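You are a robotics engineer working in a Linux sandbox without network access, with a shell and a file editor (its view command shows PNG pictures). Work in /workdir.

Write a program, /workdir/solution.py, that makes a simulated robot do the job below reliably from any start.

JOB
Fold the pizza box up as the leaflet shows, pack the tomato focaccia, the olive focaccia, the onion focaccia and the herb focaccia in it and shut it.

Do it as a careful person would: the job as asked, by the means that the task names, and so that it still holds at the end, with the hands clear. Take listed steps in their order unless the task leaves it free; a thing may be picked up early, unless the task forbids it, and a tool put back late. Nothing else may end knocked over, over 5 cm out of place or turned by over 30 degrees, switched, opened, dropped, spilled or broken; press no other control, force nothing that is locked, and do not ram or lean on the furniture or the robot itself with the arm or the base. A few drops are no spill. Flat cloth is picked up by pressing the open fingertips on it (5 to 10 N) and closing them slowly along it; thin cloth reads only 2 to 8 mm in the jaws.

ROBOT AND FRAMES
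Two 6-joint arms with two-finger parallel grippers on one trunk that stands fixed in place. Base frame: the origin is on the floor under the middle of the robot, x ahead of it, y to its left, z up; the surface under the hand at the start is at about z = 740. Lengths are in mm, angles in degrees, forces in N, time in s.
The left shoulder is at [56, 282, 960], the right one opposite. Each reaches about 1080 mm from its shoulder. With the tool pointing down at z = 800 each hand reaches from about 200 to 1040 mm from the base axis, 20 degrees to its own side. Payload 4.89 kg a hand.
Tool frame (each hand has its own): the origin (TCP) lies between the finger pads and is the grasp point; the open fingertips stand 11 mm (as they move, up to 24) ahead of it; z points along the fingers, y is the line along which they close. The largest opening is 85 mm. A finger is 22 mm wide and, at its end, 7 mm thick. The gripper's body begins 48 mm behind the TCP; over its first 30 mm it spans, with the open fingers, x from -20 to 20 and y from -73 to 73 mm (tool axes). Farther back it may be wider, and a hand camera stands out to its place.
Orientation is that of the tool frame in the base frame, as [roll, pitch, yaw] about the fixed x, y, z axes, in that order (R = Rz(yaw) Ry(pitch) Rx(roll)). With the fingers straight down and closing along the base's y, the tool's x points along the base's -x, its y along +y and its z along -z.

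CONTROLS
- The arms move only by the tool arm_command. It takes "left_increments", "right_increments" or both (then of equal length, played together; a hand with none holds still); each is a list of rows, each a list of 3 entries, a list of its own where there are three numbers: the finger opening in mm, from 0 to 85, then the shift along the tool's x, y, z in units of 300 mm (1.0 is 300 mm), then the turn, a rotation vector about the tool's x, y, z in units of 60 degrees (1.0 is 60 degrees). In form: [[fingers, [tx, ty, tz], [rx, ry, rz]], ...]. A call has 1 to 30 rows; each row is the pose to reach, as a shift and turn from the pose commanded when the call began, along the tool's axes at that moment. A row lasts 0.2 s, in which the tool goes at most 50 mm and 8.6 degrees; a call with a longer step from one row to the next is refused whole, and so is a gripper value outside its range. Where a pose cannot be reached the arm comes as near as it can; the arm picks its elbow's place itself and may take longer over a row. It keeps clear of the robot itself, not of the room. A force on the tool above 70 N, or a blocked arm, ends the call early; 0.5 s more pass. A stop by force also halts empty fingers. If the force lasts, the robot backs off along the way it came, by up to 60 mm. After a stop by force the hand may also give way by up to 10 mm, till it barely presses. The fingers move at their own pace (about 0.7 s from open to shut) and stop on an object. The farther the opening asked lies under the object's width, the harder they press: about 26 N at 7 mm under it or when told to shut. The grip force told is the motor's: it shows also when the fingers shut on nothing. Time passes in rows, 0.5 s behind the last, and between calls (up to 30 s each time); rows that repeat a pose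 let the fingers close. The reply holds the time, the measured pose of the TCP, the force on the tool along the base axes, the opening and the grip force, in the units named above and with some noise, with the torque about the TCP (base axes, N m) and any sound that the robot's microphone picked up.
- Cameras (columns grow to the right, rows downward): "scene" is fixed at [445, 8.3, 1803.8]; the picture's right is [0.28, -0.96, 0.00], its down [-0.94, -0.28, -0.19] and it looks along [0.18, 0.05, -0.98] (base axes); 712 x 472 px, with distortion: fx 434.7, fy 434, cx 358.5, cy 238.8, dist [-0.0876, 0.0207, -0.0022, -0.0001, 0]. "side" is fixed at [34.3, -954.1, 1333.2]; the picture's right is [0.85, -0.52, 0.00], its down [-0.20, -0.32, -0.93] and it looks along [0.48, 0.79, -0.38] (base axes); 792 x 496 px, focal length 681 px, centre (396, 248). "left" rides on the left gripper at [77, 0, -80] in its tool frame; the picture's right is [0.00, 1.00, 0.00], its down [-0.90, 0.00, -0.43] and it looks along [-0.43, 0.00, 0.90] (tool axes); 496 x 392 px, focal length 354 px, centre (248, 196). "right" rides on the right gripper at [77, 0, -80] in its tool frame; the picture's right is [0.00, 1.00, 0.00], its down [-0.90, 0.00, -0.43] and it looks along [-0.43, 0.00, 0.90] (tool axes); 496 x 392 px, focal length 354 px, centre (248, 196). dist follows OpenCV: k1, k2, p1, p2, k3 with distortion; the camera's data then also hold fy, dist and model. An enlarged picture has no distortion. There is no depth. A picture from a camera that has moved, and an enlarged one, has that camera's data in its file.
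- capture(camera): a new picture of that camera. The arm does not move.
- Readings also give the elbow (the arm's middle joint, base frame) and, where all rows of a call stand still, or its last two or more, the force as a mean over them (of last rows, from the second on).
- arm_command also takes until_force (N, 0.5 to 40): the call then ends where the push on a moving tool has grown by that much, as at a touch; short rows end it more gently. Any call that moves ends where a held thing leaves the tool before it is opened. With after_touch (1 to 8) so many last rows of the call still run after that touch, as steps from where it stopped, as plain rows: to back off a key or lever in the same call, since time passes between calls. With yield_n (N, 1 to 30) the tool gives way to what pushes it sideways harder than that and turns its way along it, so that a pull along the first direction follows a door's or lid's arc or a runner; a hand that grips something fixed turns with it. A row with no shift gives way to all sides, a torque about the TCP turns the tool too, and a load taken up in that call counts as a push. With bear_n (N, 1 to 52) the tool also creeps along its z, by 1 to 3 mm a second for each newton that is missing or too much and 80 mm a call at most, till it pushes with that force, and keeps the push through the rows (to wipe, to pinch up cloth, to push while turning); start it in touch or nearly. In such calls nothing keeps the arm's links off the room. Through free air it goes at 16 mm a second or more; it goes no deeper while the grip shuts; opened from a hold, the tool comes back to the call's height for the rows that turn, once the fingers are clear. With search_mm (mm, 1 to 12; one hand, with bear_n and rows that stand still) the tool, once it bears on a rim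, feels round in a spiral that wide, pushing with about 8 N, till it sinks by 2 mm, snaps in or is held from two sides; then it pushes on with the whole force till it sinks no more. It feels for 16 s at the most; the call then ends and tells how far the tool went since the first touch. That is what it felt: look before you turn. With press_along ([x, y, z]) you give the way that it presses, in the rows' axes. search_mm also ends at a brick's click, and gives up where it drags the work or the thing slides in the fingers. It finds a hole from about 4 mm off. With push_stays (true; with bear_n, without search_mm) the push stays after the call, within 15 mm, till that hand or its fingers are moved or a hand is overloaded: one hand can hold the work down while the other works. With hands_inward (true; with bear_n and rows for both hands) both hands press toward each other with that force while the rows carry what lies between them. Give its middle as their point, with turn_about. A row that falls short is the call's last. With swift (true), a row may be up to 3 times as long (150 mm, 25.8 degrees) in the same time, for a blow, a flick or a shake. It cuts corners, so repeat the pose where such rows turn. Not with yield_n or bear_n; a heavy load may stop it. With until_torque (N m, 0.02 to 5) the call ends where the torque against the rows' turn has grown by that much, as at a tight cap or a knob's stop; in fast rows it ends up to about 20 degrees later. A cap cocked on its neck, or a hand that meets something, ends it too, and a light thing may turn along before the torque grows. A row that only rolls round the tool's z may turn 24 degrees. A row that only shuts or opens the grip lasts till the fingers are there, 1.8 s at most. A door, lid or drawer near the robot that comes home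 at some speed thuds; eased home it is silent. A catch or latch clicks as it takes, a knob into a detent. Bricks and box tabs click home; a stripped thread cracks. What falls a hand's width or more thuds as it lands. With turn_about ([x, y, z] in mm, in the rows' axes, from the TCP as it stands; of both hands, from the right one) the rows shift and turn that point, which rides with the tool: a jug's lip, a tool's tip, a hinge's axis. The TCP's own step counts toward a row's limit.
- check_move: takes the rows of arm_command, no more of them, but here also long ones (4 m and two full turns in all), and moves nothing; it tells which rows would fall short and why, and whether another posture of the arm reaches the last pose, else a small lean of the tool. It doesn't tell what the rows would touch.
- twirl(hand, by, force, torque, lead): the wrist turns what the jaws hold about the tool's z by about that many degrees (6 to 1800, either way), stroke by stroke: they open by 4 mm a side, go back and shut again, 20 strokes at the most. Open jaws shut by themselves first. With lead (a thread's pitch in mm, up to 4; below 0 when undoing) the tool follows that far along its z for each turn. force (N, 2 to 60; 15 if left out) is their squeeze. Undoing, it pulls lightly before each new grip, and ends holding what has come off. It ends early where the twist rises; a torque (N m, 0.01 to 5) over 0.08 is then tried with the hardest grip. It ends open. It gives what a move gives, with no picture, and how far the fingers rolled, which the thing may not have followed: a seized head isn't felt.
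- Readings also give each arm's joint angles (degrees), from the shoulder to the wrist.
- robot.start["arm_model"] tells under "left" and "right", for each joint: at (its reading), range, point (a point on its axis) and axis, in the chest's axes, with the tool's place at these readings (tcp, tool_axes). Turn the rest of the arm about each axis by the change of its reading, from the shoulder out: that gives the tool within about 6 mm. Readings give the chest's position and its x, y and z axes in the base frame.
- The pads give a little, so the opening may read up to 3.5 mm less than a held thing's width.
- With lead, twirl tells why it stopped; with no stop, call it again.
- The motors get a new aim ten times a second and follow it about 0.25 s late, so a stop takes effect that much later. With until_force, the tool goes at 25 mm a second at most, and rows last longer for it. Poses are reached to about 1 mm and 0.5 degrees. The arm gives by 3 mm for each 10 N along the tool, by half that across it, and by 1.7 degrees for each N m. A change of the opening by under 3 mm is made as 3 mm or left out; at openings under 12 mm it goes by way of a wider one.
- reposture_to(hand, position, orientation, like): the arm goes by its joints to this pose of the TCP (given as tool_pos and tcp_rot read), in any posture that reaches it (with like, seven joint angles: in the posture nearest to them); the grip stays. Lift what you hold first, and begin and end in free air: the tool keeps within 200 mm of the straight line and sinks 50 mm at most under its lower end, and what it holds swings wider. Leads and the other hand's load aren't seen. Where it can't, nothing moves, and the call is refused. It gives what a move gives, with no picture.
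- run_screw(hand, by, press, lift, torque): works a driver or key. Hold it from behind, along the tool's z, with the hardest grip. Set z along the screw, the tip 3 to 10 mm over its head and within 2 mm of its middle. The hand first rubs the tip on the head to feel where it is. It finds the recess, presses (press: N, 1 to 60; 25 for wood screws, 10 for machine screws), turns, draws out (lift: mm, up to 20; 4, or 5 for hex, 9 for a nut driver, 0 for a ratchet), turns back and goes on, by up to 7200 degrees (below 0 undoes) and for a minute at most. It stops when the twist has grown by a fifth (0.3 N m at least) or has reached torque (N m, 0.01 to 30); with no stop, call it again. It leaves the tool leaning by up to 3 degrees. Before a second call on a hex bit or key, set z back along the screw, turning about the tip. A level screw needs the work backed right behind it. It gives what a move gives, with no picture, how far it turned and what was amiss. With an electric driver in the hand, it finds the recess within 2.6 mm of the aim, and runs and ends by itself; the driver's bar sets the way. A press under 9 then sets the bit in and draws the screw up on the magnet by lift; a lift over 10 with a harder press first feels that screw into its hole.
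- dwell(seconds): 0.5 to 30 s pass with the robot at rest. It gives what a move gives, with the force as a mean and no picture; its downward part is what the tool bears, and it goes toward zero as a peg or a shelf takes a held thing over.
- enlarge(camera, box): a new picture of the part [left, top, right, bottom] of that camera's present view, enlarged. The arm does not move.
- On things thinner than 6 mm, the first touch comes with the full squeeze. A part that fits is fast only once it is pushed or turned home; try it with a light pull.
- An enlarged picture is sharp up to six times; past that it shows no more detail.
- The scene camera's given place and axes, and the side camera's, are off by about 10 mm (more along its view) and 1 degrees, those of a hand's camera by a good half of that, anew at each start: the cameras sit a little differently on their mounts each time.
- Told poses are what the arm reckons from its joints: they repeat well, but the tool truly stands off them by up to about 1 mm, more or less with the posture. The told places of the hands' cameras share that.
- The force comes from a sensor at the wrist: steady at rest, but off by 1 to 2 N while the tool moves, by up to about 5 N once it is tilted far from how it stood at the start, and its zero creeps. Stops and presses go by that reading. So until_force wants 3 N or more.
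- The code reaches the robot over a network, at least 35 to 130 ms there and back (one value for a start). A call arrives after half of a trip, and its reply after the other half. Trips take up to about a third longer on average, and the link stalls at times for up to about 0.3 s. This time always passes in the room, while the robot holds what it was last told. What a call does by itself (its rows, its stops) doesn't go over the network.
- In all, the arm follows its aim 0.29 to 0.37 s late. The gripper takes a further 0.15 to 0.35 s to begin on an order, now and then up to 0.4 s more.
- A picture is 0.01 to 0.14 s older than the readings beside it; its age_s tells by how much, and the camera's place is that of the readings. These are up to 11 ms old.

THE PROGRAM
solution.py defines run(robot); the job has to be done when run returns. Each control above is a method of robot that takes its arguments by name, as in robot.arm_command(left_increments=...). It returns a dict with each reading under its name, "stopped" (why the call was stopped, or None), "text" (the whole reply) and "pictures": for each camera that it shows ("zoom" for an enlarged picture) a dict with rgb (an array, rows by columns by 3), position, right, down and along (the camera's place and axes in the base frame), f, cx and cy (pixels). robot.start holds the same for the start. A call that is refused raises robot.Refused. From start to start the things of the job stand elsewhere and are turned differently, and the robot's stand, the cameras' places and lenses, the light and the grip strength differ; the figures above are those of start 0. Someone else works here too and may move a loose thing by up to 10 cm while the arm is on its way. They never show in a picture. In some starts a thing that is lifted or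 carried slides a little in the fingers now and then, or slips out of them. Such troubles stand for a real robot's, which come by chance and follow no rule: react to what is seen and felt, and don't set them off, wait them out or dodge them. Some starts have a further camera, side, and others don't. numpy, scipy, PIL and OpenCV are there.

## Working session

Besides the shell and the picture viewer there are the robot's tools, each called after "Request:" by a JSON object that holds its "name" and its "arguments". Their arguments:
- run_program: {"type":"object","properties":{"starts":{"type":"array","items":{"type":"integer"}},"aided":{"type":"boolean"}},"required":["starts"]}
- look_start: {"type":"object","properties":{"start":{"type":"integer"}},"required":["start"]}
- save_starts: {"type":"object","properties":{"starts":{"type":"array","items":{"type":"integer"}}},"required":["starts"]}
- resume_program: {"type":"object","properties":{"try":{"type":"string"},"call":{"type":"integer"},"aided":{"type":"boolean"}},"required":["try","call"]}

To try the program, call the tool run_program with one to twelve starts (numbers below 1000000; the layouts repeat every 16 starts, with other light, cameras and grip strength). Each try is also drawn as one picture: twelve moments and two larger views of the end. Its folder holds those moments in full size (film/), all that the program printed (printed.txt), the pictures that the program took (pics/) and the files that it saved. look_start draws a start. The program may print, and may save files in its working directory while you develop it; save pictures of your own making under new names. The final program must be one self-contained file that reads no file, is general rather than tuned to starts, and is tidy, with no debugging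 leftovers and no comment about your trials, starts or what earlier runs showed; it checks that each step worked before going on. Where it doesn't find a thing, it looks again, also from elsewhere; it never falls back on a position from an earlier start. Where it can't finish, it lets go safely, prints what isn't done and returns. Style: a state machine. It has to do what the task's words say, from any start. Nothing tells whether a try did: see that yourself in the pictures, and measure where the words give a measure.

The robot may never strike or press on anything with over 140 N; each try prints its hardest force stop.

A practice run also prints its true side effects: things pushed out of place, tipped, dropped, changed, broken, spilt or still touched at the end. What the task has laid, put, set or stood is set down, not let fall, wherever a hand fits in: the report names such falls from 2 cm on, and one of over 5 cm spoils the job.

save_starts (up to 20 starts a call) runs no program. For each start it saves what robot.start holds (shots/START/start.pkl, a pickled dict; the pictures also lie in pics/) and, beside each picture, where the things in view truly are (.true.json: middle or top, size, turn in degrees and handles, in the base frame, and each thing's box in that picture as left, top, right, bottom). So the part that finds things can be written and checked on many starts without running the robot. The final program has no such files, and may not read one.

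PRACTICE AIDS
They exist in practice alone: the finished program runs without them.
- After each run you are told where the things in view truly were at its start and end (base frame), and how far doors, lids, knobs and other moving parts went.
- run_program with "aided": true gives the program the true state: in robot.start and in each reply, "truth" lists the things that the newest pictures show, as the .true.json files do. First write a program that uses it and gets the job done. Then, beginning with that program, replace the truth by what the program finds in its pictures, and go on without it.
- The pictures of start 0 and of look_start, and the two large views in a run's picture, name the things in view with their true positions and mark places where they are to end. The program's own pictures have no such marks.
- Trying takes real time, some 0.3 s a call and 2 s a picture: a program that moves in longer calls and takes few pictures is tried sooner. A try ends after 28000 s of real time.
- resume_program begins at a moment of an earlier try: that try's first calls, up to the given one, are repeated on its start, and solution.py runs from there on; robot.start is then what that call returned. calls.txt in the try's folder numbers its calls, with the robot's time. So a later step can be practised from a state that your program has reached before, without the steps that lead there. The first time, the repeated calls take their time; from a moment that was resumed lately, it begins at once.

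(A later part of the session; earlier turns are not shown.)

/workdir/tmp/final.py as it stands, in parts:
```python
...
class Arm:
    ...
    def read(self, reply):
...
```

```bash
cd /workdir && cat src/d_job.py
```

```text
# ---------------------------------------------------------------------------- working the card

HOLD_N = 45.0               # the push that pins the card
EDGE_N = 20.0, 20.0, 26.0   # the pushes on a panel's edge, one for each go at lifting it
CLEAR = 130.0               # fingertips at this height pass over the open box


class Crease:
    """A panel's hinge in the box frame: a point of it, the way the flat panel runs from it,
    the panel's width, and the way it starts to fold."""

    def __init__(self, point, out, width, up=EZ):
        self.point, self.out, self.width, self.up = vec(*point), out, width, up

    def along(self, angle):
        return self.out * cos(angle) + self.up * sin(angle)

    def back(self, angle):
        """The normal of the face that is pushed."""
        return self.out * sin(angle) - self.up * cos(angle)

    def face(self, angle, reach):
        return self.point + self.along(angle) * reach + self.back(angle) * CARD / 2

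    def touch(self, angle, reach, rot):
        """Where the shut fingertips are when they touch the panel at that angle."""
        return touching(self.face(angle, reach), self.back(angle), rot)


def touching(point, normal, rot):
    """Where the middle of the fingertips is when their end touches a face at that point."""
    lead = np.clip((rot.T @ normal)[:2] / 0.05, -1, 1) * TIP_HALF
    return point + rot[:, :2] @ lead


def lid_crease(wall):
    return Crease(vec(0, 96.5, 1.5) + 48 * vec(0, cos(wall), sin(wall)), EY, 183)


class Hands:
    """The hands' moves on the box, all given in the box frame."""

    def __init__(self, robot):
        self.body = Body(robot)
        self.left, self.right = self.body.left, self.body.right
        self.box = None

    def pose(self, tip, rot, width=0.0):
        """The waypoint for the fingertips at a place and in an attitude."""
        rot = self.box.axes @ rot
        return self.box.world(tip) - tip_reach(width) * rot[:, 2], rot, width

    def other(self, arm):
        return self.left if arm is self.right else self.right

    def tip(self, arm):
        return self.box.local(arm.pos + tip_reach(arm.aim_width) * arm.rot[:, 2])

    def rise(self, arm, height=CLEAR):
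        lift = TABLE + height - (arm.pos + tip_reach(arm.aim_width) * arm.rot[:, 2])[2]
        if lift > 2:
            self.body.move(arm, (arm.aim_pos + lift * EZ, arm.aim_rot, arm.aim_width))

    def travel(self, arm, tip, rot, width=0.0, height=CLEAR):
        """Goes over everything to the place, or above it."""
        self.rise(arm, height)
        self.body.move(arm, self.pose(vec(tip[0], tip[1], max(height, tip[2])), rot, width))

    def approach(self, arm, tip, rot, width=0.0, height=CLEAR):
        """Goes above the place, then down to it, feeling its way at the last."""
        self.travel(arm, tip, rot, width, height)
        if height - tip[2] > 80:
            self.body.move(arm, self.pose(vec(tip[0], tip[1], tip[2] + 60), rot, width))
        self.body.move(arm, self.pose(tip, rot, width), step=15, until_force=7)
        arm.tare()

    def stand_back(self, arm):
        if arm is self.left and self.tip(arm)[1] < 340:
            self.travel(arm, vec(-20, 370, 160), attitude(-45), arm.aim_width)
        if arm is self.right and self.tip(arm)[1] > -170:
            self.travel(arm, vec(-20, -200, 160), attitude(45), arm.aim_width)

    def pin(self, arm, spot, rot, force=HOLD_N, top=CARD):
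        """Pins the card to the table with one hand, unless it does so already."""
        if not arm.holding or norm(self.tip(arm)[:2] - spot) > 15:
            self.stand_back(self.other(arm))
            self.approach(arm, vec(*spot, top + 9), rot)
        if arm.force[2] < 0.7 * force and not self.body.press(arm, force, -EZ, push_stays=True):
            raise Trouble("the holding hand found nothing to press on")

    def lever(self, arm, crease, angle, force):
        """Presses toward a crease and swings round it, so that the friction carries the panel up.
        Tells whether the panel is still on the finger."""
        out, start = self.box.axes @ crease.out, self.tip(arm)
        while arm.force @ out < 0.88 * force:
            if (start - self.tip(arm)) @ crease.out > 10:
                return arm.force @ out > 2
            more = np.clip((force - arm.force @ out) / 2.2, 1.5, 5)
            self.body.move(arm, (arm.aim_pos - more * out, arm.aim_rot, 0.0), step=5)
        arc = [self.box.axes @ (crease.along(a) - crease.out) * crease.width + 3 * EZ - out
               for a in np.linspace(0, angle, int(angle * crease.width / 290) + 1)[1:]]
        self.body.play({arm: [(arm.aim_pos + shift, arm.aim_rot, 0.0) for shift in arc]})
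        return arm.force @ out > 2

    def beside(self, crease, rot):
        """Where the fingertips stand on the table next to a flat panel's edge."""
        return touching(crease.point + crease.out * (crease.width + 8), crease.out, rot) * vec(1, 1, 0)

    def pry(self, arm, crease, angle, rot):
        """Lifts a flat panel by its edge, with the finger that stands beside it."""
        start = self.beside(crease, rot)
        for force in EDGE_N:
            self.body.move(arm, *[self.pose(start - push * crease.out - 4 * EZ, rot) for push in (0, 11)], step=5)
            held = self.lever(arm, crease, angle, force)
            dbg(self, 'pried', held)
            if held:
                return
            self.let_down(arm, crease, rot)
        raise Trouble("a panel would not lift")

    def let_down(self, arm, crease, rot):
        """Draws the finger back from a lifted panel."""
        self.body.move(arm, self.pose(self.beside(crease, rot) + EZ * max(4, 0.6 * self.tip(arm)[2]), rot), step=10)

    def sweep(self, crease, rot):
        """The waypoints by which an upright finger pushes a panel up to 90 degrees."""
        tips = [touching(crease.face(angle, crease.width), crease.out, rot) - crease.out * 3 - EZ * 11
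                for angle in range(20, 91, 10)]
        return [self.pose(tip, rot) for tip in [self.beside(crease, rot) + 1.5 * EZ] + tips]

    def settle(self, arm, waypoint, seconds=8):
        """Makes up for the arm's give, then keeps the crease bent so that it takes a set."""
        for _ in range(2):
            miss = waypoint[0] - arm.pos
            if norm(miss) > 1:
                self.body.move(arm, (arm.aim_pos + miss, *waypoint[1:]), step=3)
        self.body.wait(seconds)

    def raise_panel(self, arm, crease, now, angle, aside=0.0):
        """Folds a panel over from where it stands now. A flat one is first pried up; the finger
        then works aside from there along Y, clear of the holding hand."""
        rot = attitude()
        self.approach(arm, self.beside(crease, rot) + (now >= 12) * aside * EY + 8 * EZ, rot, height=75)
        if now < 12:
            self.pry(arm, crease, 36, rot)
            self.let_down(arm, crease, rot)
        crease = Crease(crease.point + aside * EY, crease.out, crease.width)
        sweep = self.sweep(crease, rot)
        if angle > 125:
            over = self.pose(crease.face(angle, crease.width), rot)
        else:
            over = self.pose(crease.touch(angle, crease.width - 11, rot), rot)
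        self.body.move(arm, *sweep, over, step=10)
        self.settle(arm, over)
        dbg(self, 'over', angle)
        self.body.move(arm, sweep[-1], sweep[-3] if angle > 125 else sweep[3], step=14)

    def fold_ear(self, arm, side, end, angle):
        """Pushes an ear round its upright crease; end is 1 at the back and -1 at the front."""
        crease, rot = Crease((92.5 * side, 93.2 * end, 22), end * EY, 56, up=-side * EX), attitude(0, 28, -90 * end)

        def pushed(to, give=0.7):
            return self.pose(touching(crease.face(to, 42) - give * crease.back(to), crease.back(to), rot), rot)

        self.approach(arm, touching(crease.point + crease.out * 36 + 22 * side * EX, side * EX, rot), rot, height=75)
        self.body.move(arm, *[pushed(a) for a in np.r_[0:angle:12, angle]], step=12)
        self.settle(arm, pushed(angle, 0))
        dbg(self, 'ear over', angle)
        self.body.move(arm, *[pushed(a) for a in np.arange(angle - 15, 65, -15)], step=12)

    def lift_front(self, now):
        """Raises the front wall part way. A flat front is first pried up as a whole, which breaks
        the crease at the wall's top; the finger then lets go and takes a deeper hold."""
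        arm, rot, whole = self.right, attitude(90), Crease((0, -96.5, 1.5), -EY, 102)
        self.approach(arm, self.beside(whole, rot) + 8 * EZ, rot, height=75)
        if now < 12:
            self.pry(arm, whole, 27, rot)
            self.body.move(arm, self.pose(vec(0, -177, 45), rot), step=6)
            dbg(self, 'bent')
            self.let_down(arm, whole, rot)
            dbg(self, 'let')
        bend = [(-217, 2), (-204, 4), (-200, 12), (-195, 20), (-188, 27), (-181, 32)]
        lift = [(-176, 14), (-167, 30), (-157, 42), (-146, 50), (-133, 55)]
        self.body.move(arm, *[self.pose(vec(0, y, z), rot) for y, z in bend + lift], step=6)
        dbg(self, 'lifted')
        self.body.wait(3)
        self.body.move(arm, self.pose(vec(0, -160, 50), rot), self.pose(vec(0, -215, 50), rot), step=14)

    def straddle(self, inner, lean, width):
        """The waypoint with the gripping edge of the right hand's inner fingertip at (Y, Z)."""
        middle = vec(0, *inner) - width / 2 * vec(0, cos(lean), sin(lean))
        return self.pose(middle, attitude(0, lean, 90), width)

    def roll_front(self):
        """Rolls the front over the ears with one finger and comes down astride the wall."""
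        arm = self.right
        self.approach(arm, vec(0, -225, 22), attitude(), 0.0)
        self.body.move(arm, self.straddle((-210, 22), 25, 40), step=14)
        arc = [(-185, 30), (-165, 48), (-135, 68), (-110, 78), (-95, 81), (-83, 78), (-72, 71), (-65, 62), (-62, 51)]
        self.body.move(arm, *[self.straddle(point, 25, 40) for point in arc], step=8)
        dbg(self, 'rolled')
        down = ((40, 20), (30, 10), (22, 0))
        self.body.move(arm, *[self.straddle((-62.3, z), lean, 36 / cos(lean)) for z, lean in down], step=4)
        dbg(self, 'astride')
        self.body.move(arm, *[self.pose(vec(0, -85, 20), attitude(), 27)] * 2, step=4)

    def latch_front(self):
        """The right hand pinches the inner wall's foot over its slots; the left one presses on
        the wall's top, and the tabs click home as the pinch eases."""
        left, right, aslant = self.left, self.right, attitude(0, 28, 0)
        for y, width in ((-85.5, 27), (-90.5, 14), (-93.6, 0)):
            self.body.move(right, *[self.pose(vec(-35, y, 11), aslant, width)] * 2, step=5)
            dbg(self, 'pinch', right.width, right.grip)
        if 8 < right.width < 11:
            self.approach(left, vec(60, -92, WALL + 13), attitude(-45), height=80)
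            for force in (24, 30, 36, 44):
                self.body.press(left, force, -EZ, push_stays=True)
                for width in (0, 14):
                    self.body.set_width(right, width)
                    dbg(self, 'pressed', force, right.width, self.tip(left))
                if self.body.clicks >= 2:
                    break
        self.body.move(right, *[self.pose(vec(-35, -93, 14), aslant, 45)] * 4)
        self.travel(right, vec(-35, -200, 90), aslant, 45, 90)

    def wing_pose(self, wall, lid, width, back=0.0):
        """The left hand at the near wing, with the back wall and the lid at these angles."""
        rot = attitude(-90, 48 - (wall + lid), -90)
        grip = lid_crease(wall).point + turn(EX, wall + lid) @ vec(-87, 127, 21)
        return self.pose(grip + (12 - back) * rot[:, 2], rot, width)

    def raise_back(self, now):
        """Takes the lid by a wing and creases the back wall with it."""
        arm = self.left
        self.rise(arm)
        self.body.move(arm, self.wing_pose(now, 0, 26, 120))
        self.body.move(arm, self.wing_pose(now, 0, 26, 50))
        self.body.move(arm, self.wing_pose(now, 0, 26), step=15, until_force=7)
        self.body.set_width(arm, 0)
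        dbg(self, 'gripped', arm.width, arm.grip)
        if not 1.5 < arm.width < 7:
            raise Trouble("the wing is not in the fingers")
        arc = [self.wing_pose(a, 0, 0) for a in np.arange(now, 90, 6)]
        self.body.move(arm, *arc, self.wing_pose(92, 2, 0), step=20)
        self.body.wait(8)
        dbg(self, 'held')
        self.body.move(arm, *[self.wing_pose(a, 0, 0) for a in range(84, 53, -6)], step=20)
        self.body.set_width(arm, 26)
        self.body.move(arm, self.wing_pose(54, 0, 26, 90), step=25)

    def lid_pose(self, wall, lid, reach, lean, width):
        """The left hand with its front finger on the lid's outer face."""
        panel, across = lid_crease(wall), vec(0, cos(lean), -sin(lean))
        offset = width / 2 + (6.5 if across @ panel.back(wall + lid) > 0 else 0)
        return self.pose(panel.face(wall + lid, reach) + across * offset, attitude(0, lean, -90), width)

    def flap_pose(self, lid, flap, reach):
        """The right hand's fingertips on the flap's outer face."""
        panel, rot = lid_crease(90), attitude(0, 30, 90)
        crease = Crease(panel.point + panel.along(90 + lid) * panel.width, EY, 40)
        return self.pose(crease.touch(90 + lid + flap, reach, rot), rot)

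    def lower_lid(self, now):
        """Pushes the lid over from behind, while the right hand holds the front wall."""
        left, move = self.left, self.body.move
        under = min(22, now - 12)
        move(left, self.lid_pose(50, 0, 300, 68, 0), *[self.lid_pose(under, 0, r, 68, 0) for r in (270, 215, 165)])
        up = [(40, 0, 160, 66), (58, 4, 140, 63), (75, 8, 120, 59), (90, 12, 100, 55)]
        move(left, *[self.lid_pose(*step, 0) for step in up], step=15)
        move(left, self.lid_pose(90, 24, 125, 52, 85))
        move(left, *[self.lid_pose(90, *step, 85) for step in [(34, 110, 46), (44, 96, 40), (52, 86, 35)]], step=12)
        dbg(self, 'half')
        self.rise(self.right, 64)

    def tuck_flap(self):
        """The left hand's rear finger backs the lid while the right hand tucks the flap in.
        Its front finger then presses the lid home."""
        left, right, move = self.left, self.right, self.body.move
        move(right, self.pose(vec(0, -150, 80), attitude(0, 30, 90)), step=25)
        move(left, *[self.lid_pose(90, *step, 85) for step in [(62, 76, 29), (70, 73, 25), (74, 78, 25)]], step=6)
        dbg(self, 'low')
        move(right, *[self.flap_pose(74, a, 30) for a in (35, 50, 65, 80, 95, 111)], step=8)
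        dbg(self, 'tucked', shot=True)
        steps = [(76, 29, 77.3), (78, 26, 76.7), (80, 22, 76.2), (81, 20, 76)]
        self.body.play({left: [self.lid_pose(90, a, reach, 25, 85) for a, _, reach in steps],
                        right: [self.flap_pose(a, 111, reach) for a, reach, _ in steps]})
        dbg(self, 'entered', shot=True)
        move(right, *[self.pose(tip, attitude(0, 30, 90)) for tip in (vec(0, -105, 66), vec(0, -160, 110))], step=15)
< truncated lines 289-540 >
...     return self.check_front
        if self.angles["front wall"] < 15:
            self.lift_front(self.angles["front wall"] + self.angles["wall top"])
            self.angles.update({"front wall": 23, "wall top": 29})
            return self.fold_front
        self.body.clicks = 0
        self.roll_front()
        self.latch_front()
        return self.check_front

    def check_front(self):
        """The wall has to stand by itself, and both its tabs must have clicked."""
        self.angles.update({name: 90 for name in FRONT + ["inner wall"] + SIDES + FRONT_EARS})
        self.hold_and_see(self.left, (0, 30), attitude(0, 35, -90), -93, ["front wall"])
        if self.angles["front wall"] < 80:
            return self.front_sprung()
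        self.angles["front wall"] = 90
        if self.body.clicks < 2 and self.visits["check_front"] < 4:
            self.approach(self.right, vec(-35, -86, 20), attitude(0, 28, 0), 45)
            self.latch_front()
            return self.check_front
        return self.folded_so_far("the front wall", self.shift_box)

    def front_sprung(self):
        self.angles.update({name: 82 for name in SIDES + FRONT_EARS} | {"wall top": 30, "inner wall": 20})
        return self.fold_front

    def shift_box(self):
        self.stand_back(self.right)
        self.see(self.left, 93)
        shift = self.misplaced(135, 212)
        if shift is None:
            return self.fold_lid_edges
        self.drag(shift, 220)
        return self.shift_box

    def fold_lid_edges(self):
        self.hold_and_see(self.right, (0, 205), attitude(-8, 40, 82), 330, WINGS + ["flap"])
        for name in WINGS:
            if self.angles[name] < 84:
                crease = Crease((87 * name[1], 212, 1.5), name[1] * EX, 40)
                self.raise_panel(self.left, crease, self.angles[name], 156, 55)
                self.angles[name] = 92
                return self.fold_lid_edges
        if self.angles["flap"] < 48:
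            self.raise_panel(self.left, Crease((0, 327.5, 1.5), EY, 40), self.angles["flap"], 98)
            self.angles["flap"] = 62
            return self.fold_lid_edges
        self.placed_at = None       # what follows can be done anywhere
        return self.folded_so_far("the lid's wings and flap", self.fold_back)

    def fold_back(self):
        self.hold_and_see(self.right, (45, 36), attitude(0, 35, 90), 340, ["back wall"], 260)
        if self.angles["back wall"] > 24:
            return self.folded_so_far("the back wall", self.check_packing)
        self.raise_back(self.angles["back wall"])
        self.angles["back wall"] = 35
        return self.fold_back

    # ------------------------------------------------------------------------ packing

    def grasp_attitude(self, piece):
        """The most upright attitude, with the jaws across the piece, in which the right hand
        reaches both the piece and its slot."""
        def reaches(place, rot):
            return all(self.right.slack(place + z * EZ - TIP * rot[:, 2], rot) > 2 for z in (0, 80))

        slot, out = self.box.world(vec(*SLOTS[self.wanted()], 0)), heading(piece.origin - self.right.points[0])
        leans = [along for along in range(-25, 26, 5) if reaches(slot, self.box.axes @ attitude(0, along, 0))]
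        yaws = [yaw for yaw in out + wrap(piece.yaw - out, 180) + vec(0, 180, -180) if abs(yaw - out) < 125]
        options = grid(yaws, leans, np.arange(-20, 21, 5))
        for yaw, along, across in sorted(options, key=lambda option: np.abs(option - out * EX) @ vec(1 / 30, 1, 3)):
            rot = turn(EZ, yaw) @ attitude(0, np.hypot(along, across), heading((along, across)))
            if reaches(piece.origin, rot):
                return rot, yaw, along
        raise Trouble("a piece or its place lies out of reach")

    def in_slot(self, kind, piece):
        """Whether a piece lies within its own quarter of the box, clear of where the lid's edges come down."""
        corners = self.box.local(piece.world(grid([-33, 33], [-23, 23], [0])))[:, :2]
        outward = (corners - vec(0, 5)) * np.sign(SLOTS[kind])
        return piece.exact and bool(np.all((outward > vec(-1, 2)) & (outward < 79.5)))

    def unmoved(self, kind, seen):
        """Whether a piece is seen where it was last measured."""
        known, piece = self.pieces.get(kind), seen.get(kind)
        return bool(known and piece and known.exact and norm(piece.origin - known.origin) < (4 if piece.exact else 20))

    def note_pieces(self, seen):
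        """Notes where the pieces lie that are not packed yet, and which of them now are."""
        for kind, piece in seen.items():
            if kind not in self.packed and (piece.exact or not self.unmoved(kind, seen)):
                self.pieces[kind] = piece
                if kind in self.laid and self.in_slot(kind, piece):
                    self.packed.add(kind)

    def hover(self, piece, height=100):
        """Looks at a piece from above. Tells the pieces in view."""
        arm, rot = self.right, self.grasp_attitude(piece)[0]
        self.rise(arm, 100)
        heights = sorted({100, height}, reverse=True)
        self.body.move(arm, *[(piece.origin + z * EZ - tip_reach(GAPE) * rot[:, 2], rot, GAPE) for z in heights])
        view = self.view(arm)
        seen = lying_pieces(view, self.box)
        dbg_pieces(self, view, seen)
        self.note_pieces(seen)
        return seen

    def wanted(self):
        return next((kind for kind in KINDS if kind not in self.packed), None)

    def check_packing(self):
        """Measures the box, and sees what lies in it."""
        view = self.see(self.right, -93)
        seen = lying_pieces(view, self.box)
        dbg_pieces(self, view, seen)
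        self.packed = {kind for kind in self.packed if self.unmoved(kind, seen)}
        self.note_pieces(seen)
        return self.put_piece if self.carried else self.find_piece if self.wanted() else self.shut

    def places_to_look(self, kind):
        """Where a piece was last, then wherever the scene camera shows bread, and last the box."""
        if kind in self.pieces:
            yield self.pieces.pop(kind)
        self.park(self.right)
        view = self.scene()
        blobs = [blob for blob in blobs_on_table(view, view.bread, TABLE + BOARD + CRUST, self.edge) if len(blob) > 40]
        for blob in sorted(blobs, key=lambda blob: blob[:, 0].mean()):
            if self.gaps(self.box, blob).mean() > 0:
                yield Frame((*blob.mean(0)[:2], TABLE + BOARD), 0)
        yield self.box

    def find_piece(self):
        kind = self.wanted()
        for place in self.places_to_look(kind):
            if kind in self.hover(place):
                return self.pick_piece if kind not in self.packed else self.find_piece if self.wanted() else self.shut
        raise Trouble(f"the {kind} focaccia is not to be seen")

    def pick_piece(self):
        arm, kind = self.right, self.wanted()
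        before = self.pieces[kind]
        if kind not in self.hover(before, 55) or kind in self.packed:
            return self.check_packing
        piece = self.pieces[kind]
        if norm(piece.origin - before.origin) > 12 or abs(wrap(piece.yaw - before.yaw, 180)) > 12:
            return self.pick_piece
        rot, yaw, along = self.grasp_attitude(piece)
        gape = GAPE if self.gaps(self.box, piece.origin[None])[0] > 0 else EASED
        low = piece.origin + (5.5 + 31 * abs(rot[2, 1]) + 11 * abs(rot[2, 0])) * EZ - tip_reach(GAPE) * rot[:, 2]
        self.body.set_width(arm, gape)
        self.body.move(arm, (low + 35 * EZ, rot, gape))
        self.body.move(arm, (low, rot, gape), step=10, until_force=4)
        width = GRIP
        for _ in range(4):
            stopped = self.body.play({arm: [row for more in (6.4, 3.2, 0) for row in arm.stay(3, width + more)]})
            dbg(self, 'gripped', arm.width, arm.grip)
            if not stopped:
                if self.squeeze() > 0.7:
                    self.laid.discard(kind)
                    self.carried = Grasp(kind, (piece.origin - low) @ turn(EZ, yaw), along, (low, rot, width))
                    return self.put_piece
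                width -= 0.8
            self.body.set_width(arm, EASED)
            self.body.wait(4)
        raise Trouble(f"the fingers do not feel the {kind} focaccia")

    def squeeze(self):
        """The right hand's grip force, as a mean that shows even a light hold."""
        forces = []
        for _ in range(6):
            self.body.wait(0.5)
            forces.append(self.right.grip)
        dbg(self, 'feel', np.mean(forces))
        return np.mean(forces)

    def carry(self, pos, rot, step, **options):
        """Moves the held piece. Tells whether it stayed in the fingers."""
        arm = self.right
        for _ in range(3):
            stopped = self.body.play({arm: arm.rows([(pos, rot, arm.aim_width)], step)}, **options) or ""
            if "left the tool" in stopped and self.squeeze() < EMPTY_N:
                return False
            if not stopped or norm(pos - arm.pos) < 16:
                return True
            if "left the tool" not in stopped:
                break
        raise Trouble(f"the hand with the focaccia was stopped: {stopped}")

    def bring(self, slot, rot):
        """Carries the piece squarely over the front wall, clear of those that are packed, to above
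        its slot. Tells whether it stayed in the fingers."""
        arm, tip = self.right, self.tip(self.right)
        legs = [(arm.aim_pos + (OVER - tip[2]) * EZ, arm.aim_rot, 15)]
        for y, step in [(-140, 30)] * bool(tip[1] < -100) + [(slot[1], 20)]:
            legs.append((*self.pose(vec(slot[0], y, OVER), rot, arm.aim_width)[:2], step))
        return all(self.carry(*leg) for leg in legs) and self.squeeze() > EMPTY_N

    def lower(self, slot, rot, view):
        """Sets the piece down, allowing for how the view shows it to have slid along the fingers.
        Tells whether it stayed in them."""
        arm, axes = self.right, self.box.axes
        expected = arm.pos + axes @ self.carried.offset
        slide = slide_in_fingers(view, Frame(expected, self.box.yaw))
        dbg_held(self, view, expected, slide)
        off = axes @ ((slot - self.box.local(expected) - slide * EX) * vec(1, 0, 1))
        goal = arm.aim_pos + off
        return self.carry(goal - off[2] * EZ, axes @ rot, 10) and self.carry(goal, axes @ rot, 10, until_force=4)

    def put_piece(self):
        arm, kind = self.right, self.carried.kind
        slot, rot = vec(*SLOTS[kind], CARD), attitude(0, self.carried.lean, 0)
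        held = self.bring(slot, rot)
        if held:
            view = self.view(arm)
            dbg(self, 'disagrees', 100 * disagreement(view, self.box, self.angles))
            if kind not in self.doubted and disagreement(view, self.box, self.angles) > 0.06:
                self.doubted.add(kind)
                return self.check_packing
            held = self.lower(slot, rot, view)
        if held:
            self.laid.add(kind)
        else:
            print(f"The {kind} focaccia has slipped out of the fingers.")
        dbg(self, 'set', kind in self.laid, arm.width, arm.grip)
        self.body.set_width(arm, EASED)
        self.carried = None
        self.pieces[kind] = Piece((*arm.tip[:2], TABLE + CARD), self.box.yaw)
        self.rise(arm, 100)
        return self.check_packing

    # ------------------------------------------------------------------------ shutting

    def shut(self):
        self.pin(self.right, (0, -88), attitude(0, 40, 90), 20, WALL + 4)
        self.lower_lid(self.angles["back wall"])
        return self.tuck

    def tuck(self):
        """Lets go of the lid only after a look whether its flap has gone inside."""
        self.tuck_flap()
        self.angles.update({name: 90 for name in COVER + WINGS + ["flap"]})
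        self.travel(self.right, vec(0, -60, 166), attitude(90), 85.0)
        flap = guess_angles(self.view(self.right), self.box, self.angles, ["flap"])["flap"]
        dbg(self, 'flap', flap)
        if flap < 50 and self.visits["tuck"] < 3:
            return self.tuck
        self.leave_lid()
        return self.check_lid

    def check_lid(self):
        """Looks across the box, once the lid has had the time to spring back."""
        for arm in (self.left, self.right):
            self.stand_back(arm)
        self.body.wait(15)
        self.see(self.right, -100, COVER, 166, -140, attitude(25, 15, 25))
        self.is_shut = self.angles["back wall"] > 80 and self.angles["back wall"] + self.angles["lid"] > 176
        dbg(self, 'end', self.is_shut, shot=True)
        return self.shut if self.angles["lid"] < 30 else None

    # ------------------------------------------------------------------------ troubles

    def back_off(self):
        """Frees the working hands; one that pins the card keeps it down meanwhile."""
        for arm in (self.left, self.right):
            if not arm.holding:
                if arm.grip > 5 and arm.width > 1.5 and not (self.carried and arm is self.right):
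                    self.body.set_width(arm, min(85.0, arm.width + 25))
                if self.box is not None:
                    self.rise(arm)

    def recover(self, state):
        """The state that looks again after a trouble in this one."""
        self.back_off()
        if state in (self.survey, self.calibrate):
            return self.survey
        if state in (self.check_packing, self.find_piece, self.pick_piece, self.put_piece):
            return self.check_packing
        if state in (self.shut, self.tuck, self.check_lid):
            return self.check_lid
        if state == self.check_front:
            state = self.front_sprung()
        if not (self.left.holding or self.right.holding):
            self.park_both()
            self.was_moved()
        if state == self.fold_lid_edges and not self.strayed() and self.angles.get(WINGS[0], 0) < 12:
            self.edge -= 4          # the finger may have met the table's edge before the wing
            return self.shift_box
        if self.strayed():
            return self.shift_box if "the front wall" in STEPS[:self.folds_done] else self.place_blank
        return state

    def let_go(self):
        """Sets a carried piece back where it lay, and takes the hands clear."""
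        self.back_off()
        if self.carried:
            low, rot, width = self.carried.waypoint
            self.body.move(self.right, (low + 110 * EZ, rot, width))
            self.body.play({self.right: self.right.rows([(low, rot, width)], 10)}, until_force=4)
            self.body.set_width(self.right, GAPE)
        self.park_both()

    def undone(self):
        return ([f"folding {step}" for step in STEPS[self.folds_done:]]
                + [f"packing the {kind} focaccia" for kind in KINDS if kind not in self.packed]
                + ["shutting the lid"] * (not self.is_shut))
```

```bash
cd /workdir && sed -n 285,545p src/d_job.py
```

```text
        self.body.play({left: [self.lid_pose(90, a, reach, 25, 85) for a, _, reach in steps],
                        right: [self.flap_pose(a, 111, reach) for a, reach, _ in steps]})
        dbg(self, 'entered', shot=True)
        move(right, *[self.pose(tip, attitude(0, 30, 90)) for tip in (vec(0, -105, 66), vec(0, -160, 110))], step=15)
        move(left, *[self.lid_pose(90, a, 75, 25, 85) for a in (86, 90, 92)], step=4)
        self.body.wait(8)
        dbg(self, 'down', shot=True)

    def leave_lid(self):
        arm, shifts = self.left, (vec(0, 4, 10), vec(0, 20, 120))
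        self.body.move(arm, *[(arm.aim_pos + shift, arm.aim_rot, 85) for shift in shifts], step=10)


# ---------------------------------------------------------------------------- the job

SIDES, WINGS = [("side", NEAR), ("side", FAR)], [("wing", NEAR), ("wing", FAR)]
BACK_EARS, FRONT_EARS = [("back ear", FAR), ("back ear", NEAR)], [("front ear", NEAR), ("front ear", FAR)]
FRONT, COVER = ["front wall", "wall top"], ["back wall", "lid"]
STEPS = ("the sides", "the back ears", "the front ears", "the front wall", "the lid's wings and flap", "the back wall")
SLOTS = dict(zip(KINDS, [(39, 38), (-39, 38), (39, -28), (-39, -28)]))
GRIP = 45.6                 # the opening that holds a piece without a dent
GAPE, EASED = 62.0, 56.0    # the openings that pass over a piece in the open, and among others in the box
EMPTY_N = 0.4               # below this grip force the fingers hold nothing
OVER = 68.0                 # the height at which a piece is carried
WORK_Y = 90.0               # both hands reach all of the box best with its base here
VISITS, TROUBLES = 14, 10   # how often a state may be entered, and how much may go wrong in all

Grasp = namedtuple("Grasp", "kind offset lean waypoint")


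class Job(Hands):
    """The states of the job. Each looks, does one thing if it is still to be done,
    and returns the state that comes next."""

    def __init__(self, robot):
        super().__init__(robot)
        self.angles, self.mounts, self.whites = {}, {}, {}
        self.scene_error = np.zeros(3)
        self.edge, self.things, self.placed_at = None, np.zeros((0, 3)), None
        self.pieces, self.carried = {}, None
        self.doubted, self.laid, self.packed = set(), set(), set()
        self.visits, self.folds_done, self.is_shut = Counter(), 0, False

    # ------------------------------------------------------------------------ looking

    def view(self, arm):
        self.body.play({arm: arm.stay(1)})
        return View(self.body.look(arm.side), self.mounts.get(arm.side), self.whites.get(arm.side))

    def scene(self):
        view = View(self.body.look("scene"))
        view.mount = np.r_[view.axes @ self.scene_error, 0, 0, 0]
        return view

    def park(self, arm):
        """Takes a hand out of the scene camera's way."""
        self.rise(arm, 230)
        self.body.move(arm, (vec(400, 470 if arm is self.left else -470, 1010), attitude(), arm.aim_width))

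    def park_both(self):
        for arm in (self.left, self.right):
            self.park(arm)

    def see(self, arm, y, loose=(), height=166, x=0, rot=None, least=0.65):
        """Measures the box's place and the loose creases, with a hand above that place.
        At least that share of the outline has to agree."""
        rot = attitude(-90 if arm is self.left else 90) if rot is None else rot
        for attempt in range(5):
            self.travel(arm, vec(x, y, height + 40 * (attempt > 2)), rot, arm.aim_width if self.carried else 85.0)
            view, angles = self.view(arm), self.angles
            box = search_box(view, self.box, angles, 40, 10)[0] if attempt in (1, 3) else self.box
            for names in [loose] if loose in (FRONT, COVER) else [[name] for name in loose]:
                angles = guess_angles(view, box, angles, names)
            box, angles, count, share = fit_box([view], box, angles, loose)
            dbg_see(self, view, box, angles, loose, count, share)
            if count > 50 and share > least:
                moved = norm(box.origin - self.box.origin)
                self.box, self.angles = box, angles
                if moved < 25:
                    return view
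            elif attempt == 1:
                self.park_both()
                self.was_moved()
        raise Trouble("the box does not look as it should")

    def hold_and_see(self, holder, spot, rot, *where):
        """Pins the box with one hand and measures it with the other.
        A box that was held all along can't have gone far, so a poorer fit will do."""
        for _ in range(3):
            least = 0.45 if holder.holding else 0.65
            self.pin(holder, spot, rot)
            self.see(self.other(holder), *where, least=least)
            if self.strayed():
                raise Trouble("the box has left its work place")
            if norm(self.tip(holder)[:2] - spot) < 15:
                return
        raise Trouble("the box does not stay under the holding hand")

    def strayed(self):
        return self.placed_at is not None and norm(self.box.origin - self.placed_at) > 35

    def look_round(self):
        """Notes where the board and the food lie."""
        view = self.scene()
        blobs = blobs_on_table(view, view.bread | view.board, TABLE + BOARD, self.edge)
        points = np.vstack([self.things] + [blob[::3] for blob in blobs if len(blob) > 60])
        self.things = points[self.gaps(self.box, points) > 0]

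    def gaps(self, box, points):
        """How far points lie from the ground that the box covers in that place."""
        local = box.local(points)[:, :2]
        return np.min([outside_by(local, corners[:, :2]) for corners in folded(self.angles)], 0)

    # ------------------------------------------------------------------------ getting ready

    def survey(self):
        self.park_both()
        view = self.scene()
        self.box, score, _ = search_box(view, Frame((750, 130, TABLE), 0), {}, 340, 40)
        self.box = fit_box([view], self.box, {}, reaches=(4, 2))[0]
        self.edge = find_edge(view, self.box)
        if score < 0.6 or self.edge is None:
            raise Trouble("the flat box and the table's edge are not to be seen")
        return self.calibrate

    def calibrate(self):
        """Finds how the hands' cameras sit, from three views of the blank each."""
        stand, views = Frame((min(self.box.origin[0], 700), self.box.origin[1], TABLE), 0), {}
        places = {self.right: [((-70, -20, 270), 0), ((0, -130, 240), 90), ((0, -50, 170), 90)],
                  self.left: [((-70, 120, 270), 0), ((0, 230, 240), -90), ((0, 90, 170), -90)]}
        for arm in places:
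            pictures = []
            for place, spin in places[arm]:
                self.body.move(arm, (stand.world(place), attitude(spin), 85.0))
                pictures.append(self.body.look(arm.side))
            self.whites[arm.side] = stone_colour(pictures)
            views[arm.side] = [View(picture, None, self.whites[arm.side]) for picture in pictures]
            if arm is self.right:
                self.park(arm)
        start = search_box(views[LEFT][0], self.box, {}, 60, 5)[0]
        mounts, box, share = fit_mounts(views, start)
        dbg_cal(self, views, mounts, box, share)
        if share < 0.6:
            return self.survey
        view = self.scene()
        error = box.origin - fit_box([view], search_box(view, box, {}, 60, 5)[0], {}, reaches=(4, 2))[0].origin
        self.mounts, self.box = mounts, box
        self.scene_error, self.edge = self.scene_error + error, self.edge + error[0]
        return self.place_blank

    def work_place(self, room, pried_at):
        """The best place for the box, with that room at its front. The near panel that is to be
        pried up at that Y stands out over the table's edge."""
        least = min(15.0, self.gaps(self.box, self.things).min(initial=1e3) - 2)
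        for y in np.arange(WORK_Y, WORK_Y + 300, 5):
            goal = Frame((self.edge + 110 + pried_at * sin(self.box.yaw), y, TABLE), 0)
            shares = np.linspace(0.125, 1, 8)
            way = [Frame(self.box.origin + f * (goal.origin - self.box.origin), self.box.yaw) for f in shares]
            way += [Frame(goal.origin, (1 - f) * self.box.yaw) for f in shares]
            x, ahead = np.abs(goal.local(self.things)[:, :2]).T
            blocked = np.any((x < 70) & (ahead < room))
            if not blocked and all(np.all(self.gaps(box, self.things) > least) for box in way):
                return goal
        raise Trouble("there is no room for the box")

    def was_moved(self):
        """Whether the scene camera shows the box elsewhere than it was last seen."""
        found, score, score_here = search_box(self.scene(), self.box, self.angles, 120, 20)
        dbg(self, 'moved?', score, score_here, found.origin - self.box.origin)
        if score > score_here + 0.12 and norm(found.origin - self.box.origin) > 15:
            self.box = found
            return True
        return False

    def drag(self, shift, y):
        """Drags the box by two fingertips pressed on it at that Y."""
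        arm = self.left
        self.stand_back(self.right)
        self.approach(arm, vec(0, y, CARD + 9), attitude(0, 15, 0), 85.0)
        if self.was_moved():
            return
        if not self.body.press(arm, 12, -EZ):
            raise Trouble("the dragging hand found nothing to press on")
        self.body.bear(arm, 12, -EZ, arm.rows([(arm.aim_pos + shift * (1 + 3 / norm(shift)), arm.aim_rot, 85.0)], 10))
        self.box = Frame(self.box.origin + shift, self.box.yaw)

    def swivel(self):
        """Turns the blank square about a light pin, by pushing on the edge of a wing."""
        arm, pivot, side = self.left, vec(0, -10, 0), NEAR if self.box.yaw > 0 else FAR
        self.pin(self.right, pivot[:2], attitude(0, 35, 90), 7)
        edge = vec((127 + TIP_HALF[0]) * side, 250, 0)
        self.approach(arm, edge + vec(12 * side, 0, 9), attitude(), height=75)
        way, centre = [self.pose(edge + 12 * side * EX, attitude())], self.box.world(pivot)
        for yaw in np.linspace(self.box.yaw, 0, 5):
            self.box = Frame(centre - turn(EZ, yaw) @ pivot, yaw)
            way.append(self.pose(edge, attitude()))
        self.body.move(arm, *way, self.pose(edge + vec(10 * side, 0, 10), attitude()), step=6)

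    def misplaced(self, room, pried_at):
        """The shift that takes the box to its work place, unless it is about there."""
        self.look_round()
        shift = self.work_place(room, pried_at).origin - self.box.origin
        dbg(self, 'goal', self.box.origin + shift, shift, self.box.yaw)
        self.placed_at = self.box.origin
        return None if -9 < shift[0] < 8 and -20 < shift[1] < 10 else shift

    def place_blank(self):
        self.stand_back(self.right)
        self.see(self.left, 93)
        shift = self.misplaced(265, 0)
        if shift is not None:
            self.drag(shift, 40)
        elif abs(self.box.yaw) > 3:
            self.swivel()
        else:
            return self.fold_sides
        return self.place_blank

    # ------------------------------------------------------------------------ folding

    def folded_so_far(self, step, then):
        self.folds_done = STEPS.index(step) + 1
        return then

    def fold_sides(self):
        self.hold_and_see(self.right, (0, -10), attitude(0, 35, 90), 93, SIDES)
        for name in SIDES:
            if self.angles[name] < 60:
                crease = Crease((91.5 * name[1], -10, 1.5), name[1] * EX, 48.5)
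                self.raise_panel(self.left, crease, self.angles[name], 141, 35)
                self.angles[name] = 80
                return self.fold_sides
        return self.folded_so_far("the sides", self.fold_back_ears)

    def fold_back_ears(self):
        self.hold_and_see(self.right, (0, -10), attitude(0, 35, 90), 93, SIDES + BACK_EARS)
        for name in BACK_EARS:
            if self.angles[name] < 70:
                self.fold_ear(self.left, name[1], 1, 152)
                self.angles[name] = 87
                return self.fold_back_ears
        return self.folded_so_far("the back ears", self.fold_front_ears)

    def fold_front_ears(self):
        self.hold_and_see(self.left, (0, 30), attitude(0, 35, -90), -93, SIDES + FRONT_EARS)
        for name in FRONT_EARS:
            if self.angles[name] < 70:
                self.fold_ear(self.right, name[1], -1, 146)
                self.angles[name] = 85
                return self.fold_front_ears
        return self.folded_so_far("the front ears", self.fold_front)

    def fold_front(self):
        self.hold_and_see(self.left, (0, 30), attitude(0, 35, -90), -138, FRONT)
        if self.angles["front wall"] > 80:
            return self.check_front
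        if self.angles["front wall"] < 15:
            self.lift_front(self.angles["front wall"] + self.angles["wall top"])
            self.angles.update({"front wall": 23, "wall top": 29})
            return self.fold_front
        self.body.clicks = 0
```

```bash
cd /workdir && cat src/a_head.py src/b_motion.py src/e_run.py
```

```text
"""Fold a pizza box from its flat blank, pack four pieces of focaccia and shut it.

Lengths are in mm and angles in degrees. The box frame has its origin on the table under
the middle of the box's base, X away from the robot, Y toward the lid and Z up.
"""
from collections import Counter, namedtuple

import cv2
import numpy as np
from scipy import ndimage
from scipy.optimize import least_squares
from scipy.spatial.transform import Rotation

LEFT, RIGHT = "left", "right"
EX, EY, EZ = np.eye(3)


class Trouble(Exception):
    """A step could not be done."""


def vec(*values):
    return np.array(values, float)


def turn(axis, degrees):
    return Rotation.from_rotvec(np.asarray(axis, float) * degrees, degrees=True).as_matrix()


def sin(degrees):
    return np.sin(np.radians(degrees))


def cos(degrees):
    return np.cos(np.radians(degrees))


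def wrap(degrees, period=360.0):
    return (degrees + period / 2) % period - period / 2


def heading(v):
    return float(np.degrees(np.arctan2(v[1], v[0])))


def norm(v):
    return float(np.linalg.norm(v))


class Frame:
    """An upright frame in the robot's base frame."""

    def __init__(self, origin, yaw):
        self.origin, self.yaw = np.array(origin, float), float(yaw)
        self.axes = turn(EZ, yaw)

    def world(self, points):
        return np.asarray(points, float) @ self.axes.T + self.origin

    def local(self, points):
        return (np.asarray(points, float) - self.origin) @ self.axes


# ---------------------------------------------------------------------------- hands and arms

DOWN = np.diag([-1.0, 1.0, -1.0])
TIP = 24.0                  # the shut fingertips stand this far ahead of the TCP
TIP_HALF = vec(11.0, 6.5)   # half the cross-section of the shut fingertips
GIVE = vec(0.15, 0.15, 0.3)  # mm that the arm gives per newton, along the tool's axes
ROW_MM, ROW_DEG, ROWS = 45.0, 8.0, 30


def attitude(spin=0.0, lean=0.0, toward=0.0):
    """Fingers down, the hand turned by spin (at 0 its camera faces the robot), then leant
    so that the fingers point toward the given heading."""
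    return turn(vec(sin(toward), -cos(toward), 0), lean) @ turn(EZ, spin) @ DOWN


def split_attitude(rot):
    """The rotation vector of the lean, and the spin."""
    axis = np.cross(-EZ, rot[:, 2])
    lean = axis / max(norm(axis), 1e-9) * np.degrees(np.arctan2(norm(axis), -rot[2, 2]))
    return lean, heading((turn(lean, -1) @ rot @ DOWN)[:, 0])


def tip_reach(width):
    """How far the fingertips stand ahead of the TCP at this opening."""
    return TIP - 57.15 * (1 - np.sqrt(1 - ((width / 2 - 5) / 57.15) ** 2)) + 0.2


class Arm:
    """One arm: its kinematics, its last readings and the pose last commanded."""

    def __init__(self, side, start):
        self.side = side
        model = start["arm_model"][side]
        chest, axes = vec(*start["chest position"]), np.array(start["chest axes"], float)
        used = [i for i, (low, high) in enumerate(model["range"]) if high > low]
        self.used = used
        self.zero = np.array(model["at"], float)[used]
        self.limits = np.array(model["range"], float)[used]
        self.points = np.array(model["point"], float)[used] @ axes + chest
        self.axes = np.array(model["axis"], float)[used] @ axes
        self.tcp = vec(*model["tcp"]) @ axes + chest
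        self.tool = Rotation.from_matrix((np.array(model["tool_axes"], float) @ axes).T).as_matrix()
        self.read(start)
        self.aim_pos, self.aim_rot = self.pos, self.rot
        self.aim_width = float(np.clip(self.width, 0, 85))
        self.bias = np.zeros(3)
        self.holding = False

    def read(self, reply):
        s = self.side
        self.pos = vec(*reply[s + "_tool_pos"])
        self.rot = Rotation.from_euler("xyz", reply[s + "_tcp_rot"], degrees=True).as_matrix()
        self.raw_force = vec(*reply[s + "_ft_force"])
        self.width = float(reply[s + "_width"])
        self.grip = float(reply[s + "_gripper_force"])
        self.joints = np.array(reply[s + "_joint angles"], float)[self.used]

    @property
    def force(self):
        return self.raw_force - self.bias

    @property
    def tip(self):
        return self.pos + TIP * self.rot[:, 2]

    def tare(self):
        self.bias = self.raw_force

    def chain(self, joints):
        """The joints' points and axes and the tool's pose at these joint angles."""
        rot, shift, points, axes = np.eye(3), np.zeros(3), [], []
        for point, axis, angle in zip(self.points, self.axes, joints - self.zero):
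            points.append(rot @ point + shift)
            axes.append(rot @ axis)
            step = cv2.Rodrigues(axis * np.radians(angle))[0]
            rot, shift = rot @ step, rot @ (point - step @ point) + shift
        return np.array(points), np.array(axes), rot @ self.tcp + shift, rot @ self.tool

    def solve(self, pos, rot, joints=None):
        """Joint angles for a pose in the arm's usual posture, or None if it is out of reach."""
        if joints is None:
            joints = self.zero.copy()
            out = heading(pos - self.points[0]) - heading(self.tcp - self.points[0])
            joints[0] += out * self.axes[0, 2]
            spun = self.spin(pos, rot) - self.spin(self.tcp, self.tool) - out
            joints[5] += spun * np.sign(self.axes[5, 2])
        for _ in range(40):
            points, axes, at, facing = self.chain(joints)
            miss = np.r_[pos - at, 200 * cv2.Rodrigues(rot @ facing.T)[0].ravel()]
            if norm(miss) < 0.2:
                return joints
            jacobian = np.vstack([np.cross(axes, at - points).T, 200 * axes.T])
            step = np.degrees(np.linalg.solve(jacobian.T @ jacobian + 30 * np.eye(6), jacobian.T @ miss))
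            joints = joints + step * min(1.0, 20 / np.abs(step).max())
        return None

    def slack(self, pos, rot):
        """Degrees left to the nearest joint limit (a straight elbow is one); below 0: out of reach."""
        joints = self.solve(pos, rot)
        if joints is None:
            return -1.0
        room = np.minimum(joints - self.limits[:, 0], self.limits[:, 1] - joints)
        room[2] -= 12
        return float(room.min())

    def spin(self, pos, rot):
        """The hand's spin, counted so that the last joint stays inside its range."""
        wrist = pos - 242 * rot[:, 2] - self.points[0]
        inward = 1 if self.side == LEFT else -1
        middle = heading(wrist) + inward * np.degrees(np.arcsin(min(1, 133 / norm(wrist[:2]))))
        return middle + wrap(split_attitude(rot)[1] - middle)

    def rows(self, waypoints, step=ROW_MM):
        """Poses, one a row, from the present aim through waypoints (position, rotation, opening)."""
        pos, rot, poses = self.aim_pos, self.aim_rot, []
        for end_pos, end_rot, width in waypoints:
            lean, end_lean = split_attitude(rot)[0], split_attitude(end_rot)[0]
            spin, end_spin = self.spin(pos, rot), self.spin(end_pos, end_rot)
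            turning = np.hypot(norm(end_lean - lean), end_spin - spin) * 1.08
            count = max(1, int(np.ceil(max(norm(end_pos - pos) / step, turning / ROW_DEG))))
            for f in np.arange(1, count + 1) / count:
                facing = turn(lean + f * (end_lean - lean), 1) @ turn(EZ, spin + f * (end_spin - spin)) @ DOWN
                poses.append((pos + f * (end_pos - pos), facing, width))
            pos, rot = end_pos, end_rot
        return poses

    def stay(self, count, width=None):
        return [(self.aim_pos, self.aim_rot, self.aim_width if width is None else width)] * count

    def increments(self, poses):
        back = self.aim_rot.T
        return [[float(width), (back @ (pos - self.aim_pos) / 300).tolist(),
                 (Rotation.from_matrix(back @ rot).as_rotvec(degrees=True) / 60).tolist()]
                for pos, rot, width in poses]

    def track(self, goal):
        """Updates the aim after a call; goal is None where the robot changed the aim itself."""
        felt = self.force if norm(self.force) > 2.5 else np.zeros(3)
        seen = self.pos - self.rot @ (GIVE * (self.rot.T @ felt))
        if goal is None:
            self.aim_pos, self.aim_rot = seen, self.rot
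        elif felt.any():
            self.aim_pos, self.aim_rot = goal
        else:
            off = seen - goal[0]
            twist = Rotation.from_matrix(self.rot @ goal[1].T).as_rotvec(degrees=True)
            self.aim_pos = goal[0] + off * (1.0 if norm(off) > 2 else 0.35)
            self.aim_rot = turn(twist, 1.0 if norm(twist) > 1 else 0.35) @ goal[1]


class Body:
    """The robot's controls in base-frame terms."""

    def __init__(self, robot):
        self.robot = robot
        self.left, self.right = Arm(LEFT, robot.start), Arm(RIGHT, robot.start)
        self.clicks = 0

    def note(self, reply):
        self.clicks += str(reply.get("heard")).count("click")
        self.left.read(reply)
        self.right.read(reply)
        return reply

    def play(self, paths, **options):
        """Plays rows of poses, given per arm. Returns why it was stopped, or None."""
        length = max(map(len, paths.values()))
        for first in range(0, length, ROWS):
            parts = {arm: (poses + poses[-1:] * length)[first:min(first + ROWS, length)]
                     for arm, poses in paths.items()}
            rows = {arm.side + "_increments": arm.increments(poses) for arm, poses in parts.items()}
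            stopped = self.note(self.robot.arm_command(**rows, **options))["stopped"]
            for arm, poses in parts.items():
                arm.aim_width = poses[-1][2]
                arm.track(None if stopped or "bear_n" in options else poses[-1][:2])
                arm.holding = bool(options.get("push_stays"))
            if stopped:
                return stopped
        return None

    def move(self, arm, *waypoints, step=ROW_MM, **options):
        """Goes through the waypoints; a stop by force is a trouble."""
        left_over = list(waypoints)
        for _ in range(4):
            stopped = self.play({arm: arm.rows(left_over, step)}, **options)
            if not stopped:
                return
            if "left the tool" not in stopped:
                raise Trouble(f"the {arm.side} hand was stopped: {stopped}")
            nearest = int(np.argmin([norm(pos - arm.pos) for pos, _, _ in left_over]))
            left_over = left_over[nearest:]
        raise Trouble(f"the {arm.side} hand was stopped again and again")

    def set_width(self, arm, width):
        if abs(width - arm.aim_width) > 0.1:
            self.play({arm: arm.stay(4, width)})

    def bear(self, arm, force, direction, poses, **options):
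        """Plays rows while the hand presses along a base-frame direction."""
        along = (arm.aim_rot.T @ direction).tolist()
        return self.play({arm: poses}, bear_n=float(force), press_along=along, **options)

    def press(self, arm, force, direction, **options):
        """Creeps along a direction till the hand pushes with that force. Tells whether it does."""
        for _ in range(3):
            self.bear(arm, force, direction, arm.stay(8), **options)
            if -arm.force @ direction > 0.7 * force:
                return True
        return False

    def wait(self, seconds):
        self.note(self.robot.dwell(seconds=seconds))

    def look(self, camera, box=None):
        if box is None:
            return self.robot.capture(camera=camera)["pictures"][camera]
        return self.robot.enlarge(camera=camera, box=[int(v) for v in box])["pictures"]["zoom"]




def run(robot):
    job = Job(robot)
    state, failed, troubles = job.survey, False, 0
    while state and job.visits[state.__name__] < VISITS and troubles < TROUBLES:
        try:
            if failed:
                state, failed = job.recover(state), False
            job.visits[state.__name__] += 1
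            dbg_state(job, state)
            state = state()
        except (Trouble, robot.Refused) as trouble:
            print(f"{state.__name__}: {trouble}")
            dbg_trouble(job, trouble)
            failed, troubles = True, troubles + 1
    try:
        job.let_go()
    except (Trouble, robot.Refused) as trouble:
        print(f"letting go: {trouble}")
    print("Not done: " + ", ".join(job.undone()) if job.undone() else "The box is folded, packed and shut.")
```

```bash
cd /workdir && python3 - <<'E'
p='src/d_job.py'
t=open(p).read()
assert t.count("if self.angles[name] < 70:")==2
t=t.replace("if self.angles[name] < 70:","if self.angles[name] < 50:")
open(p,'w').write(t)
E
ls runs | tail -16; grep -n "state\|see " runs/080_start4851/log.txt | sed -n 1,80p | cut -c1-220; cat tmp/front.py | head -40
```

```text
078_start3225
079_start3365
080_start4800
080_start4817
080_start4834
080_start4851
080_start4868
080_start4885
080_start4902
080_start4919
080_start4936
080_start4953
080_start4970
080_start4987
081_start4885
082_start4817
import glob,re,sys
for f in sorted(sum([glob.glob(f'runs/{p}*/log.txt') for p in sys.argv[1:]],[])):
    A={}; st=None; o=[]
    for l in open(f):
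        l=re.sub(r'array|[\[\](),]',' ',l)
        if l.startswith('=='): st=l.split()[1]
        p=l.split('|')
        if len(p)>1:
            for k,v in re.findall(r'(\w+)=(-?\d+)',p[1]): A[k]=v
        if st=='fold_front' and l.startswith(' #'):
            w=p[0].split(); tag=w[1]; ang='/'.join(A.get(k,'0') for k in('FW','WT','IW'))
            F=p[2].split()[-3:] if len(p)>2 and 'F' in p[2] else []
            if tag.startswith('see'): o.append(f"see[{ang} e{w[w.index('err')+2] if 'err' in w else ''}]")
            elif tag in('rolled','astride'): o.append(f"{tag[:4]}[{ang} z{p[2].split()[3]} F{float(F[2]):.0f}]")
            elif tag=='pinch': o.append(f"p{float(w[2]):.0f}")
            elif tag=='pressed': o.append(f"P{w[2]}")
    print(f.split('/')[1][4:],*o[1:])
```

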